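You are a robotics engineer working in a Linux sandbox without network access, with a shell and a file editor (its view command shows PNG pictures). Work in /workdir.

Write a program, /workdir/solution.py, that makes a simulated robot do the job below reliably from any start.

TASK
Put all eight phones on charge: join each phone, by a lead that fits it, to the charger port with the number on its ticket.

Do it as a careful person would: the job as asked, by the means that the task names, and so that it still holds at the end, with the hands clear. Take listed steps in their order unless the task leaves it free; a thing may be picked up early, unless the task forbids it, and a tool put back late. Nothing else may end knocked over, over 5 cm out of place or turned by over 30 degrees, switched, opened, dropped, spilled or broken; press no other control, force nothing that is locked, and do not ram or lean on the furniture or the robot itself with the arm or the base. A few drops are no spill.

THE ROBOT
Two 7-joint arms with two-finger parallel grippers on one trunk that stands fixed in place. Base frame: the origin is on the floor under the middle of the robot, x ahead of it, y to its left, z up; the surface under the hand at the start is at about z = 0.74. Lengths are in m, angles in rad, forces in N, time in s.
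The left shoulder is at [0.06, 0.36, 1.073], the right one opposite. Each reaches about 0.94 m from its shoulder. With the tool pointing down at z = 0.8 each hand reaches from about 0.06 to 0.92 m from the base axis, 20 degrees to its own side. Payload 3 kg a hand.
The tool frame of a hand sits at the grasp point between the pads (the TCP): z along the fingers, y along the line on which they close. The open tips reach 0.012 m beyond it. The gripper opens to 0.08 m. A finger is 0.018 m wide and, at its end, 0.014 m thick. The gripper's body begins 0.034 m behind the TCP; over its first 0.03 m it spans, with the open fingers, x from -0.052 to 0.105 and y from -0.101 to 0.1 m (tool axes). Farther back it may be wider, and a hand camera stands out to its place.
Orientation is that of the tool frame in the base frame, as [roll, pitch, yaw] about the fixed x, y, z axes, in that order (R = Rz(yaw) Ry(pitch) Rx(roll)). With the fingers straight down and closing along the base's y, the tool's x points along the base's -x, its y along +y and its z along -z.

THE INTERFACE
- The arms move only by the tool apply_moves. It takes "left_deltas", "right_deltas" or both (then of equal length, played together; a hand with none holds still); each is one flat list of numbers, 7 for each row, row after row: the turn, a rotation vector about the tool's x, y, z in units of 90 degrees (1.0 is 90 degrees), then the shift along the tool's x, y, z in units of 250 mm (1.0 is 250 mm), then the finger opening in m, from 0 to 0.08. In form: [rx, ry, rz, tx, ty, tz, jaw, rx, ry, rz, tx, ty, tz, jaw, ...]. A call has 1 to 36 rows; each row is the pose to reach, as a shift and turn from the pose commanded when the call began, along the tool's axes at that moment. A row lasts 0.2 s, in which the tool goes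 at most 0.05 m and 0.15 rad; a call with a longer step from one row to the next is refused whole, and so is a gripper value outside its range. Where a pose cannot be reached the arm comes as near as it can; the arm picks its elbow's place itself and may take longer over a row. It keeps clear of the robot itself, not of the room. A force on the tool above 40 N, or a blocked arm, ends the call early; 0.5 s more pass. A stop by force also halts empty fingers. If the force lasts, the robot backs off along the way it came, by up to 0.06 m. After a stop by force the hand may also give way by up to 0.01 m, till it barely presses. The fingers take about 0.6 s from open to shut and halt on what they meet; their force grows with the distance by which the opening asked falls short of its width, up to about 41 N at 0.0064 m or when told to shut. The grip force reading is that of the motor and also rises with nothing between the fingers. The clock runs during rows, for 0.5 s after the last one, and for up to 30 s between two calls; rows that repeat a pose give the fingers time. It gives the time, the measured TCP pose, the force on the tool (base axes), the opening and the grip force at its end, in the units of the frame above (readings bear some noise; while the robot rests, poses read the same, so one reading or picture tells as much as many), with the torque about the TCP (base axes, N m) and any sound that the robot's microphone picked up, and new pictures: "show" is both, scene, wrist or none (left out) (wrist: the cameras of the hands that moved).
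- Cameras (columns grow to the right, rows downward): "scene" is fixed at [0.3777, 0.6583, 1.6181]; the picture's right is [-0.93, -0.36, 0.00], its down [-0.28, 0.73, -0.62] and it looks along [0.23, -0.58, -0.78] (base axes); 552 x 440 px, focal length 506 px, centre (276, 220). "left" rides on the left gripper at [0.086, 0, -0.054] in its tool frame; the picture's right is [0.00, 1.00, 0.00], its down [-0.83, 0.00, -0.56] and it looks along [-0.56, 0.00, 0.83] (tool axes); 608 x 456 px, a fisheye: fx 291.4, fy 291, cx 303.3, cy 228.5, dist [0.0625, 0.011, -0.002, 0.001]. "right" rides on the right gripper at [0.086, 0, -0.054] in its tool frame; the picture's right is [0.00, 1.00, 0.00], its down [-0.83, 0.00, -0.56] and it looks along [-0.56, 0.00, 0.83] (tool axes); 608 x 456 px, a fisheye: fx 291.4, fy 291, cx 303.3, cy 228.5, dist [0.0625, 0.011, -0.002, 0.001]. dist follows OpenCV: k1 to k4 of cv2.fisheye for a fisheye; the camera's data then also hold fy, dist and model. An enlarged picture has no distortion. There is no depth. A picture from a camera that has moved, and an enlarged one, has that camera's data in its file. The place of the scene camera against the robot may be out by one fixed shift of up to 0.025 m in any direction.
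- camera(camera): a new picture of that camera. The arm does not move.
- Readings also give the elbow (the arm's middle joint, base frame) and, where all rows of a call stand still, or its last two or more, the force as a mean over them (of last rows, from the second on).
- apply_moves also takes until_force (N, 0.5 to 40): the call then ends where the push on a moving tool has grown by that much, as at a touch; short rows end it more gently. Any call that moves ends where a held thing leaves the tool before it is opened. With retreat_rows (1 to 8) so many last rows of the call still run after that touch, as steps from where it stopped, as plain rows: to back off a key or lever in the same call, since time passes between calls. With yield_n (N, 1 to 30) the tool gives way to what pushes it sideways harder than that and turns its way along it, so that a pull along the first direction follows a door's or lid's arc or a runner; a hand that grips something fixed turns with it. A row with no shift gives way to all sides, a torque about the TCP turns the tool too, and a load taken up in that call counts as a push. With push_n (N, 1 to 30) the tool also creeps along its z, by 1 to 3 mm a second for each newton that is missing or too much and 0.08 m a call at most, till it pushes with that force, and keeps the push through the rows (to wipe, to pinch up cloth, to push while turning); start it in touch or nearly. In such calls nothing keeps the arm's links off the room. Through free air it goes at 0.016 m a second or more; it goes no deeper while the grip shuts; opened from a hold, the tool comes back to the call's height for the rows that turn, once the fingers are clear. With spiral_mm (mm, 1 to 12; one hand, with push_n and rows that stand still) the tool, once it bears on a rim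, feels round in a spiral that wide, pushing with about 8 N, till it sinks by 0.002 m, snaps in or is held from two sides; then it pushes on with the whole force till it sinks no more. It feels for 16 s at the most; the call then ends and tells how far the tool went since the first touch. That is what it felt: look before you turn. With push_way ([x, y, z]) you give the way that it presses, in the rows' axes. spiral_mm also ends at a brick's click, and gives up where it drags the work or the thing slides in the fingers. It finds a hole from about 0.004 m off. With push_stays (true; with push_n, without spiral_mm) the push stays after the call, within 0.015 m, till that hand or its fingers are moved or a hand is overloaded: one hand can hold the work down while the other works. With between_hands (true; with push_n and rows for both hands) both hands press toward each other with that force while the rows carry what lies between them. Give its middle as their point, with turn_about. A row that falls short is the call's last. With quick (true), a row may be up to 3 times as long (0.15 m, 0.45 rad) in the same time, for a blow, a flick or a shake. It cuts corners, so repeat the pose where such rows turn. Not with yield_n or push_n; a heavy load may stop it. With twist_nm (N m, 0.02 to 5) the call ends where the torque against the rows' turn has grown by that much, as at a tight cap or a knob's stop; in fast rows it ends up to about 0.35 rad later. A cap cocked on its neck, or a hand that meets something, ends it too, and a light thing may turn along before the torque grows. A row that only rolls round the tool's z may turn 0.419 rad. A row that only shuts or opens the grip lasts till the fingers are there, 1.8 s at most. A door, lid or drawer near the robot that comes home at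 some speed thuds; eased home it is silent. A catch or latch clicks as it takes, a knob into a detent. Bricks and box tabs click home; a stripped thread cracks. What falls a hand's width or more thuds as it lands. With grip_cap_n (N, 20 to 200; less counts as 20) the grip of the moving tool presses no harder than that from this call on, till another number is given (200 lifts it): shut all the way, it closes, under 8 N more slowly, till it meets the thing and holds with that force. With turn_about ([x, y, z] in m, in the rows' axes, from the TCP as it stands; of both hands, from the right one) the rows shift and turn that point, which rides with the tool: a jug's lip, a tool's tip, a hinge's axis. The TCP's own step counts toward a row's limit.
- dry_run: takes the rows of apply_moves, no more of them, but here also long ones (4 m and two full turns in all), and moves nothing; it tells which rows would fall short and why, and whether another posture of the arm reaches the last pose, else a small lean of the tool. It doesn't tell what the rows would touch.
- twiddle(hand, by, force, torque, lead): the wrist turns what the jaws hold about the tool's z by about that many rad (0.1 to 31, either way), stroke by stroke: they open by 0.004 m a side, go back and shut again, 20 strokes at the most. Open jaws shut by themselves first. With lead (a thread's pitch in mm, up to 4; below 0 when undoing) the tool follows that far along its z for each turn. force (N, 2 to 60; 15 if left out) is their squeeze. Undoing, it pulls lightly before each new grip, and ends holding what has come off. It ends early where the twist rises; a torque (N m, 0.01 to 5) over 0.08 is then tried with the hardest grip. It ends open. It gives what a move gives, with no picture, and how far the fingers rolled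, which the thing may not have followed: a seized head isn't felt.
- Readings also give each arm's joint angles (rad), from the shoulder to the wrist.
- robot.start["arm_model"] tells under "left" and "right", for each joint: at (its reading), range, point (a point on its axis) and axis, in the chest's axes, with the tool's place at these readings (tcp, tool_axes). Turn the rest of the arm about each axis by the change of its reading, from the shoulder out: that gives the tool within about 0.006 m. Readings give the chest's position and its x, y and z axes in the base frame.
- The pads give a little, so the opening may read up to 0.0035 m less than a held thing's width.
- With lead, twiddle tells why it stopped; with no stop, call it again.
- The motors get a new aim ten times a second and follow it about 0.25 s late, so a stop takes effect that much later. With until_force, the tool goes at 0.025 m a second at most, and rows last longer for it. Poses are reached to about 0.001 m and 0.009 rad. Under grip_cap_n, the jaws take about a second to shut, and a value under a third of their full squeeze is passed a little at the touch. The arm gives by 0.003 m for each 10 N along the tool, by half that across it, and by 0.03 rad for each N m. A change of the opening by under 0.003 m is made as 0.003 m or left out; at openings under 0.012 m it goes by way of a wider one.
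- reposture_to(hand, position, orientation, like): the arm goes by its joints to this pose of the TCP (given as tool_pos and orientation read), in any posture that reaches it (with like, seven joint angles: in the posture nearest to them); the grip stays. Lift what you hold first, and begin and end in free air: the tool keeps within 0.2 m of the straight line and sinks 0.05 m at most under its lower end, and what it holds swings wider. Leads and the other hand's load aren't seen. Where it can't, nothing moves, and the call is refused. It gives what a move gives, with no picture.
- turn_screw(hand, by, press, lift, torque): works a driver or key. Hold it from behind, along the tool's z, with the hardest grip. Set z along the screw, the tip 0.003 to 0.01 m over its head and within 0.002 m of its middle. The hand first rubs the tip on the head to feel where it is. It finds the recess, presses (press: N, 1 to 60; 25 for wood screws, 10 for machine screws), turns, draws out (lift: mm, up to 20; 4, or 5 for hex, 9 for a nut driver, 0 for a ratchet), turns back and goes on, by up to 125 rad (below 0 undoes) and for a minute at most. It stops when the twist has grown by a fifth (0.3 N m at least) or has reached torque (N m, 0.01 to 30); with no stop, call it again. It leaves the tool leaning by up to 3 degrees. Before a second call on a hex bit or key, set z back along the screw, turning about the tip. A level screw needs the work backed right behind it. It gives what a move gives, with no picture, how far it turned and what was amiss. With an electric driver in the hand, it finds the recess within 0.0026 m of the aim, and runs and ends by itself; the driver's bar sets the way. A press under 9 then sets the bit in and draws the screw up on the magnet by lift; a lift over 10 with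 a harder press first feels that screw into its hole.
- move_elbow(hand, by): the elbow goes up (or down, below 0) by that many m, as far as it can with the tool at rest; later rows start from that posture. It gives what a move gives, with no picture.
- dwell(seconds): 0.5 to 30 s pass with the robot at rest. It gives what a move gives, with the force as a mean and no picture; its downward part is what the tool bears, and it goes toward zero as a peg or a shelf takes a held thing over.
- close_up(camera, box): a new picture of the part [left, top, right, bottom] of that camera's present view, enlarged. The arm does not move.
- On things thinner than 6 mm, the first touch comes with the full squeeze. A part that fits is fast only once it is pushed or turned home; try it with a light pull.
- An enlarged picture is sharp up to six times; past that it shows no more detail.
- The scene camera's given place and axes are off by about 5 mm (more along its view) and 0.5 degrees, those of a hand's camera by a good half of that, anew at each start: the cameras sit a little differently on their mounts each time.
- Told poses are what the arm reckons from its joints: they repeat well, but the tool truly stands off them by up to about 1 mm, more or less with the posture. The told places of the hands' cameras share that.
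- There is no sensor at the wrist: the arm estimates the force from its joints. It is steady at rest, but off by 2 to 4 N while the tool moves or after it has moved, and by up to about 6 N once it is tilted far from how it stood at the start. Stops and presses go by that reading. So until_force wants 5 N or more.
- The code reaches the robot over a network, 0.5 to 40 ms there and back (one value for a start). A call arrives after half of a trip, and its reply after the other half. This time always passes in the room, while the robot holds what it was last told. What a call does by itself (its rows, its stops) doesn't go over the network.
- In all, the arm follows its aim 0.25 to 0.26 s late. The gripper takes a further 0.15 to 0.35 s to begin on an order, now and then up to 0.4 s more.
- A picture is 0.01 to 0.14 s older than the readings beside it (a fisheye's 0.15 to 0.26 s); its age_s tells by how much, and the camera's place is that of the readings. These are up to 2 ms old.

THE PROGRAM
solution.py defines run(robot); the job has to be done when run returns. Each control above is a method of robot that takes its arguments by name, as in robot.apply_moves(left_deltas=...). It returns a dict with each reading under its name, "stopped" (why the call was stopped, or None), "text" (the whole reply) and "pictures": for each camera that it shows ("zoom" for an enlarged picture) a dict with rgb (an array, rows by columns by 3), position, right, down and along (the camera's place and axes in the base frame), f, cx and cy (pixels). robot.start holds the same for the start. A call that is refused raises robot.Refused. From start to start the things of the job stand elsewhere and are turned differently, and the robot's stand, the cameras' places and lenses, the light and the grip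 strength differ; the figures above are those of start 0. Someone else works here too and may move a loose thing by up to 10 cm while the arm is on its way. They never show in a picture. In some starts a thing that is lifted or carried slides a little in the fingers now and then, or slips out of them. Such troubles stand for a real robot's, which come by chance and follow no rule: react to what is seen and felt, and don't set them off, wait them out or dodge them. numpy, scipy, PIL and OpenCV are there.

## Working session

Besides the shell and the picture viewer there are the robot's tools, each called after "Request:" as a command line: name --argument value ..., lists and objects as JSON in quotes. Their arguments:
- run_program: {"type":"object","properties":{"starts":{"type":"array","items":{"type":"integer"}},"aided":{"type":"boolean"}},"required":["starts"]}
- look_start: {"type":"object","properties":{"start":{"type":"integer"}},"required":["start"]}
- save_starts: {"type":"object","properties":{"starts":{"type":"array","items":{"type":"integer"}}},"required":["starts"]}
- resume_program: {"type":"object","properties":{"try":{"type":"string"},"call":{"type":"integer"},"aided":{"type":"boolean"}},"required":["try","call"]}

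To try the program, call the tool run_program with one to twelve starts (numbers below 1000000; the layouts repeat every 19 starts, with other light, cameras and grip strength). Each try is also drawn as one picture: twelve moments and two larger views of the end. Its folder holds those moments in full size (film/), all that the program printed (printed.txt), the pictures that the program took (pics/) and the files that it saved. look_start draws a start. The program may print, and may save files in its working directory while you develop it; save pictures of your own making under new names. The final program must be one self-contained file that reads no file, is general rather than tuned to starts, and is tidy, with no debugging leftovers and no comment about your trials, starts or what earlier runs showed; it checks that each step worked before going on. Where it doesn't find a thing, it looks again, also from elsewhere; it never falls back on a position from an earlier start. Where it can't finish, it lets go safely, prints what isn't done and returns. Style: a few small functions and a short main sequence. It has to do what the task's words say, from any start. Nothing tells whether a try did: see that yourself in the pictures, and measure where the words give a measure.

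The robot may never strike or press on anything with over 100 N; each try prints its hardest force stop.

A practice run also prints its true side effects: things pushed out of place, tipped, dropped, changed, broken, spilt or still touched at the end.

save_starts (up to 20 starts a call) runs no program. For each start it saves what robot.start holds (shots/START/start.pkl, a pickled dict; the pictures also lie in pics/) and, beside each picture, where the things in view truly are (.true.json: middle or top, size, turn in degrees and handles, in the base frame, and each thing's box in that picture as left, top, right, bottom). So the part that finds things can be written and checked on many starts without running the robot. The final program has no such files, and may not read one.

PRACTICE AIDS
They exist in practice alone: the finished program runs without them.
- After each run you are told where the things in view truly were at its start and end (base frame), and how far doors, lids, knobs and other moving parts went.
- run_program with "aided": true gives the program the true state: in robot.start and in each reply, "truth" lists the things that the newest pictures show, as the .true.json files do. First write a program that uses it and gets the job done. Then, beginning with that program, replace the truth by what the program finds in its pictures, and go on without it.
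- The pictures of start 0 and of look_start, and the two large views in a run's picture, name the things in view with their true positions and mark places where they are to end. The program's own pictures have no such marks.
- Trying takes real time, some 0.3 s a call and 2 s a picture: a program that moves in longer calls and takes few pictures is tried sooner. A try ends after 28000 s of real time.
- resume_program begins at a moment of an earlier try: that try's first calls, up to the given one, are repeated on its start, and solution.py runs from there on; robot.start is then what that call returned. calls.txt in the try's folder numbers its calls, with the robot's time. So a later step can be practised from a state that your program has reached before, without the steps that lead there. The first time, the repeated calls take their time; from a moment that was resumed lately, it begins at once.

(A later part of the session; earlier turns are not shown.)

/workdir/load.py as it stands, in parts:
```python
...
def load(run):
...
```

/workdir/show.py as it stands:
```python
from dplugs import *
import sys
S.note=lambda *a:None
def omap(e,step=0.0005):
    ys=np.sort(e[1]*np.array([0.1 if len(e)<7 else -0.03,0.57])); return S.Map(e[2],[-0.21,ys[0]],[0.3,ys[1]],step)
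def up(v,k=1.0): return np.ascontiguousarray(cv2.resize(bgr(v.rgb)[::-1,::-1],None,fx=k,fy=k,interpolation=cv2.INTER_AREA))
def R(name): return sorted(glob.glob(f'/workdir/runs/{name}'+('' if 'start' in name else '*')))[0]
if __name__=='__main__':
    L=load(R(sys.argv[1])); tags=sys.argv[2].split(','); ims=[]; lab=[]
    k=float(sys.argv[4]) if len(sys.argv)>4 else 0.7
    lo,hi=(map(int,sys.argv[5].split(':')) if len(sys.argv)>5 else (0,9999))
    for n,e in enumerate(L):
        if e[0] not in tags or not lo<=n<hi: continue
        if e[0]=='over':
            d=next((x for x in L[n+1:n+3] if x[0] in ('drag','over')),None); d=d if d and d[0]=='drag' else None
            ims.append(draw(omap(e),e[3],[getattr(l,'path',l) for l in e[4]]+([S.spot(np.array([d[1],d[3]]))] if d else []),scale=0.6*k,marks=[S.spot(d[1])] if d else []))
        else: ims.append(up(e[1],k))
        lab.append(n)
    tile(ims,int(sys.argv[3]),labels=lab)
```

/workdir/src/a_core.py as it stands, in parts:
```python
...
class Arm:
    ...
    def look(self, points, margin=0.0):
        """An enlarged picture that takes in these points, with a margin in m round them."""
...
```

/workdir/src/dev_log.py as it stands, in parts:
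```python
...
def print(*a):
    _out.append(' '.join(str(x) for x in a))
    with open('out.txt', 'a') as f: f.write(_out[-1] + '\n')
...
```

View /workdir/view/t.png

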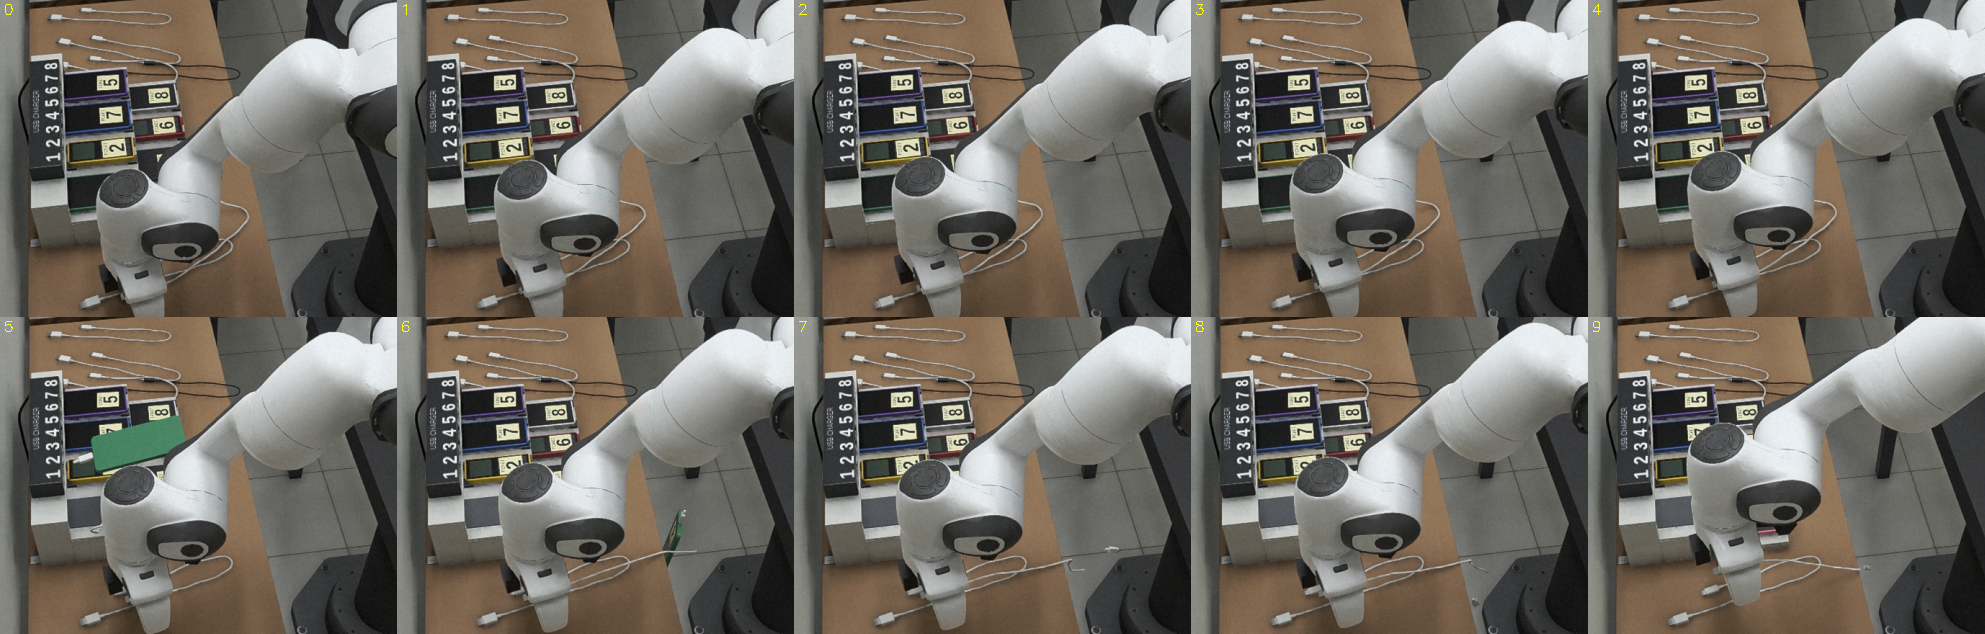

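```bash
cd /workdir
sed 's/  */ /g' runs/015_start21/out.txt | grep -v '^check\|^choices' | cut -c1-150 | sed -n 1,36p; python show.py 015_start21 over,close,hand,port,stuck 6 0.55 12:42
```

```text
phone 4 C [0.1 0.1318 0.0791] [0.34, 0.09]
phone 3 C [0. 0.1321 0.0291] [0.78, 0.24]
phone 1 C [0. 0.0438 0.0292] [0.7, 0.13]
phone 2 round [0.1 0.044 0.0818] [0.04, 0.09]
#12 leads [('AC', 7), ('AC', 7), ('AC', 8), ('Ar', 9)] 8
close round False [-0.0002 0.0015 0. ] 0.007 3.1 2.7 [0.003, 0.003]
down [-0.001 0.0002 0.0001] [-0.7005 -2.1998 3.7 ] False
width 0.0089
#15 port [ 0. -0. 0.0001] 0.1 [-0.0093 0.0003 -0.0002] [ 0.2997 -1.3001 -0.9 ] 0.0089
push False [0.0126 0.0003 0.0006] [-9.3992 3.1023 5.1 ] []
push False [0.0126 0.0003 0.0005] [-18.2992 3.1045 7.8 ] []
the round plug did not snap in; looking again
#17 leads [('AC', 2), ('AC', 1), ('AC', 1), ('Ar', 9)] 8
close round False [0.0007 0.001 0. ] -0.007 2.5 3.0 [0.003, 0.003]
down [-0.0002 0.0002 0. ] [ 0.2999 -0.6001 -0.8 ] False
width 0.0089
#20 port [ 0. 0.0023 -0.0017] 0.15 [-0.009 0.0002 0.0001] [ 0.9 -0.2002 -0.8 ] 0.0089
push False [0.0118 0.0001 0.001 ] [-11.1991 3.5027 4.9 ] []
push True [0.0117 0.0002 0.0011] [-3.3994 2.5008 0.4 ] []
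the round plug did not snap in; looking again
#22 leads [('AC', 2), ('AC', 1), ('AC', 1), ('Ar', 5)] 8
close round False [0.0015 0.0014 0. ] -0.053 1.5 2.6 [0.003, 0.003]
down [ 0.0003 -0.0001 0.0006] [-1.3003 -1.1997 -1.3 ] False
width 0.0089
#25 port [0. 0.005 0.0046] 0.09 [-0.0096 -0.0003 -0.0003] [ 0.7997 -1.2002 -0.5 ] 0.0089
push False [0.0115 0.0002 0.0018] [-14.7 0.0036 8.5 ] []
push True [0.0119 0.0007 0.0022] [-4.0993 2.701 2.8 ] []
the left hand did not get to [-0.03 0.42 0.06]: out of reach; looking again
#27 leads [('AC', 0), ('AC', 6), ('AC', 1), ('Ar', 12)] 8
close round False [0.0016 0.0012 0. ] 0.072 1.4 2.3 [0.003, 0.003]
down [-0.0001 0.0004 0.0003] [-1.2003 -1.0997 2.6 ] False
width 0.0089
#30 port [ 0. -0.005 -0.005] 0.07 [-0.0086 -0.0004 0.0005] [-0.5002 -0.8999 -1.2 ] 0.0089
push False [ 0.0118 -0.0003 0.0008] [-11.0998 0.8027 5.2 ] []
push True [ 0.0118 -0.0002 0.0008] [-1.0005 -1.9998 -0.8 ] []
the round plug did not snap in; looking again
```

View /workdir/view/t.png

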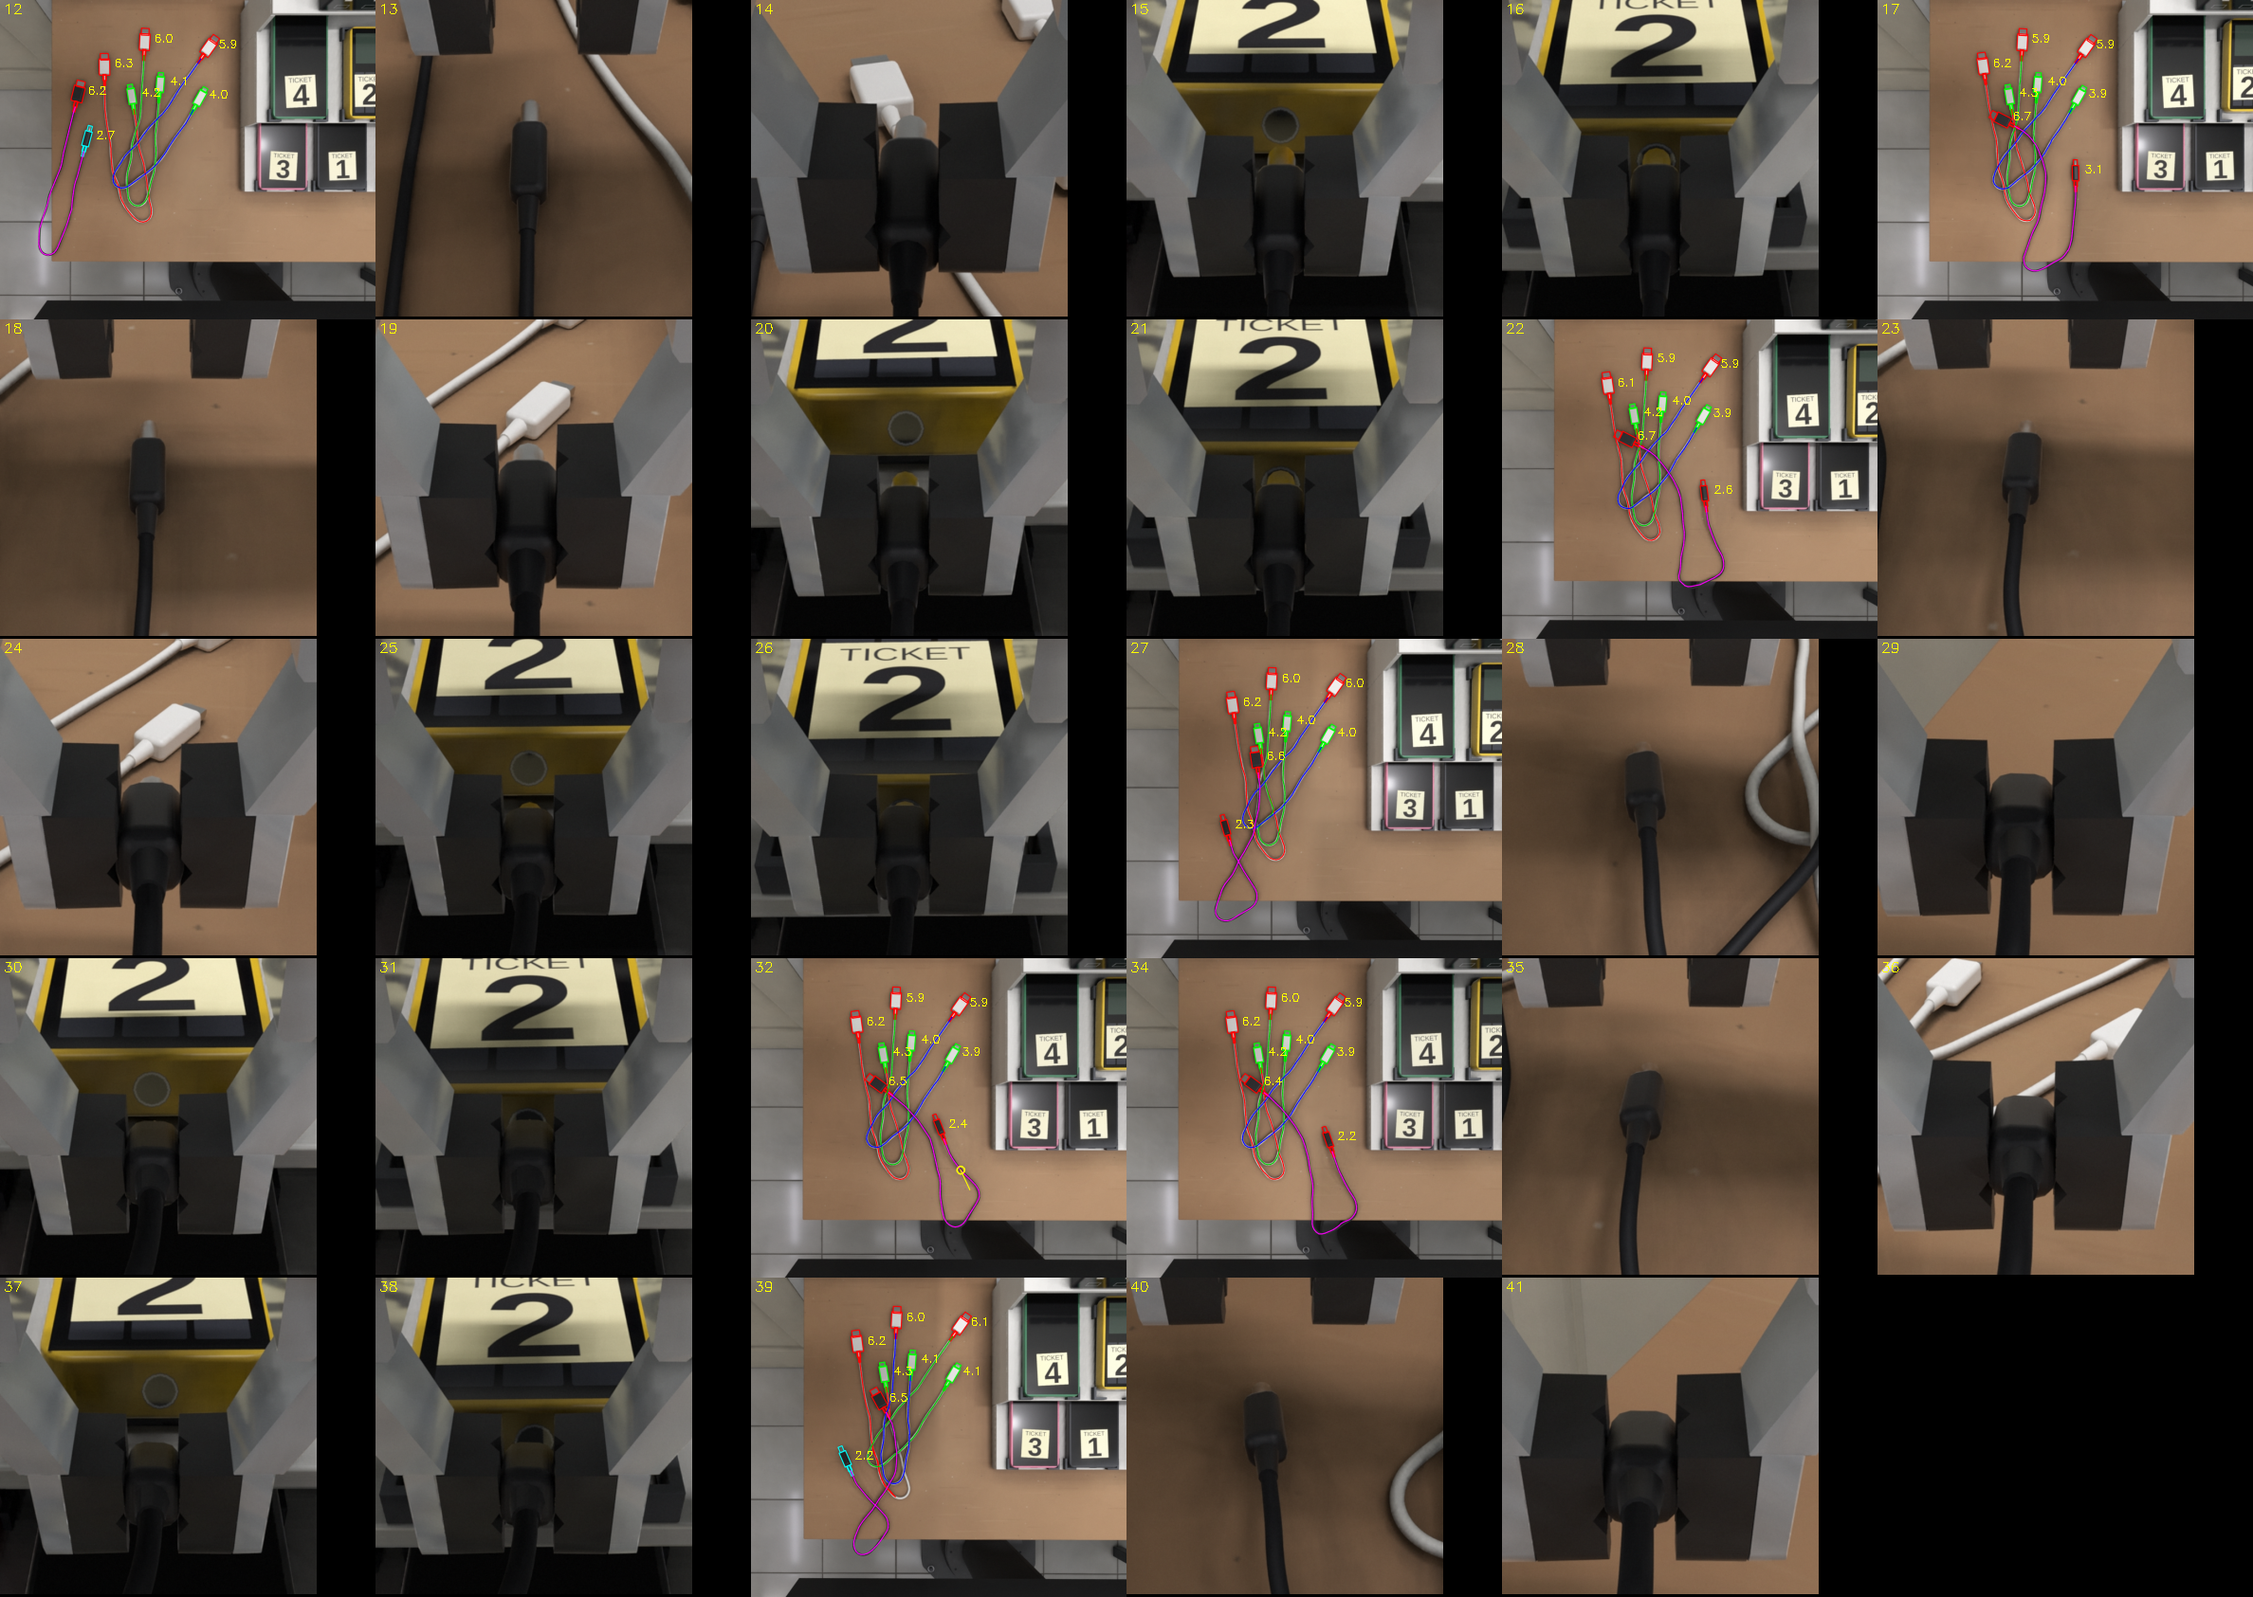

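```bash
cd /workdir
sed 's/  */ /g' runs/015_start19/out.txt | grep -v '^check\|^choices' | sed -n '/^phone 5/,$p' | sed 's/+0.j//g' | cut -c1-130 | grep -v '^down\|^width\|^phone' | head -60; python -c "
from show import *
L=load(R('015_start19')); print([(n,e[0][0]) for n,e in enumerate(L) if n>110 and e[0] in('over','stuck','rackview')])"
```

```text
#129 leads [('AC', 6), ('AC', 4), ('AC', 3), ('Ar', 18)] 8
close C False [ 0.0001 -0.001 0. ] 0.003 4.3 4.0 [0.003, 0.003]
#132 port [ 0. 0. -0.0002] 0.39 [-0.0093 -0.0005 -0.0003] [-0.2013 -0.8997 -0.1 ] 0.011
push False [ 0.0073 0.0006 -0. ] [-20.9037 -2.4688 5.2 ] ['heard: snap']
== in 5 1 899
#134 leads [('AC', 2), ('AC', -4), ('A!C*', 17), ('Ar', 14)] 7
drag plan 7.3 [ 0.106 0.117-0.338j -0.792 0.01 -0.38j -0.253 ]
cable 0.0126 0.0025
#136 leads [('AC', 7), ('AC', -4), ('A!C*', 17), ('Ar', 15)] 7
drag plan 22.0 [ 0.056 0.062-0.366j -0.831 0.11 -0.32j -1.699 ]
cable 0.0158 0.0018
#138 leads [('AC*', 24), ('AC', 2), ('AC', -2), ('Ar', 16)] 7
drag plan 21.3 [ 0.056 0.125-0.302j -0.899 0.03 -0.34j -0.141 ]
cable 0.0158 0.002
#140 leads [('AC', 1), ('AC*', 20), ('AC', -4), ('Ar', 15)] 7
close A False [-0.0037 -0.0024 0. ] -0.028 6.3 6.0 [0.003, 0.003]
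#143 port [ 0. -0.0004 -0.0031] 0.24 [-0.0091 -0. 0.0001] [0.6027 1.7991 1.2 ] 0.015
push True [0.0088 0.0005 0. ] [-0.1991 0.6003 -0.1 ] ['heard: snap']
== in 5 0 1005
#145 leads [('AC', 1), ('AC', -4), ('Ar', 12)] 6
drag plan 21.8 [ 0.206 -0.01 -0.208j 1.147 -0.09 -0.48j 2.047 ]
cable 0.0156 0.0025
#147 leads [('AC', 9), ('AC', 7), ('Ar', 21)] 6
drag plan 1.6 [ 0.046 0.022-0.41j 1.016 -0.01 -0.46j 1.078 ]
cable 0.0125 0.002
#149 leads [('AC', 0), ('AC', 11), ('Ar', 15)] 6
close C False [-0.0006 -0.0004 0. ] 0.0 4.3 3.8 [0.003, 0.003]
#152 port [ 0. -0.0003 -0.0003] 0.67 [-0.0092 -0. 0.0006] [ 0.9018 1.1987 -0.2 ] 0.011
push True [0.0067 0.0007 0.0004] [-0.2013 -0.8997 0.6 ] ['heard: snap']
== in 8 1 1085
#154 leads [('AC', -2), ('A!C*', 16), ('Ar', 10)] 5
drag plan 6.4 [ 0.126 -0.1 -0.233j -0.165 -0.13 -0.26j 0.016 ]
cable 0.0126 0.0025
#156 leads [('AC', -2), ('AC*', 24), ('Ar', 25)] 5
close A False [-0.002 -0.001 0. ] 0.02 5.7 6.0 [0.0012, 0.003]
#159 port [ 0. -0.0004 -0.0002] 0.54 [-0.009 0.0001 -0.0003] [-0.1987 0.9003 1.4 ] 0.0152
push True [ 0.0034 0.0005 -0.0004] [-4.5012 -0.7933 1.4 ] []
push True [ 0.0034 0.0005 -0.0005] [-0.6006 -0.3991 0.8 ] []
the A plug did not snap in; looking again
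#161 leads [('AC', -2), ('A!C*', 12), ('Ar', 8)] 5
drag plan 1.5 [ 0.046 0.051-0.322j -0.848 0.05 -0.28j -1.329 ]
cable 0.0127 0.002
#163 leads [('AC', -2), ('A!C*', 12), ('Ar', 8)] 5
drag plan 1.6 [ 0.046 0.053-0.312j -1.212 0.03 -0.28j -1.188 ]
cable 0.0128 0.0018
#165 leads [('AC', -1), ('A!C*', 10), ('Ar', 9)] 5
drag plan 1.8 [0.056 0.046-0.311j 1.565 0.07 -0.26j 1.195 ]
cable 0.0124 0.0018
#167 leads [('AC', -2), ('A!C*', 9), ('Ar', 12)] 5
drag plan 1.5 [ 0.046 0.108-0.29j -0.804 0.07 -0.32j -0.157 ]
cable 0.0127 0.0027
#169 leads [('AC', -2), ('A!C*', 8), ('Ar', 12)] 5
drag plan 1.7 [ 0.046 0.091-0.315j -0.854 0.05 -0.32j -0.488 ]
cable 0.0131 0.0
the fingers did not close on the cable alone; looking again
#171 leads [('AC', -2), ('A!C*', 0), ('Ar', 12)] 5
drag plan 2.0 [ 0.046 0.09 -0.316j -0.824 0.05 -0.32j -0.474 ]
cable 0.0129 0.0
the fingers did not close on the cable alone; looking again
#173 leads [('AC', -2), ('A!C*', 11), ('Ar', 13)] 5
[(111, 's'), (112, 'o'), (114, 'o'), (116, 'r'), (129, 'o'), (134, 'o'), (136, 'o'), (138, 'o'), (140, 'o'), (145, 'o'), (147, 'o'), (149, 'o'), (154, 'o'), (156, 'o'), (160, 's'), (161, 'o'), (163, 'o'), (165, 'o'), (167, 'o'), (169, 'o'), (171, 'o'), (173, 'o'), (175, 'o'), (177, 'o'), (179, 'o'), (181, 'o'), (183, 'o'), (185, 'o'), (187, 'o'), (189, 'r')]
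```

```bash
cd /workdir; ls; wc -l src/*.py
```

```text
ba0.pkl
ba0.py
cal_all.pkl
cal_all.py
dclose.py
dev.py
dleads.py
dover.py
dplugs.py
dtest.py
ik.py
load.py
mk.sh
ortho0.py
pano.py
pics
ports0.py
ports1.py
runs
shots
show.py
solution.py
src
src_v1
start0
tile.py
view
  179 src/a_core.py
  183 src/b_rack.py
  126 src/c_plugs.py
  153 src/d_leads.py
   38 src/dev_log.py
   16 src/dev_main.py
  133 src/e_plan.py
   49 src/explore_base.py
  194 src/f_hands.py
  119 src/g_job.py
   69 src/x_exp1.py
   16 src/x_exp2.py
   29 src/x_exp3.py
   14 src/x_exp4.py
   12 src/x_exp5.py
   12 src/x_exp6.py
   55 src/x_help.py
   36 src/x_survey.py
 1433 total
```

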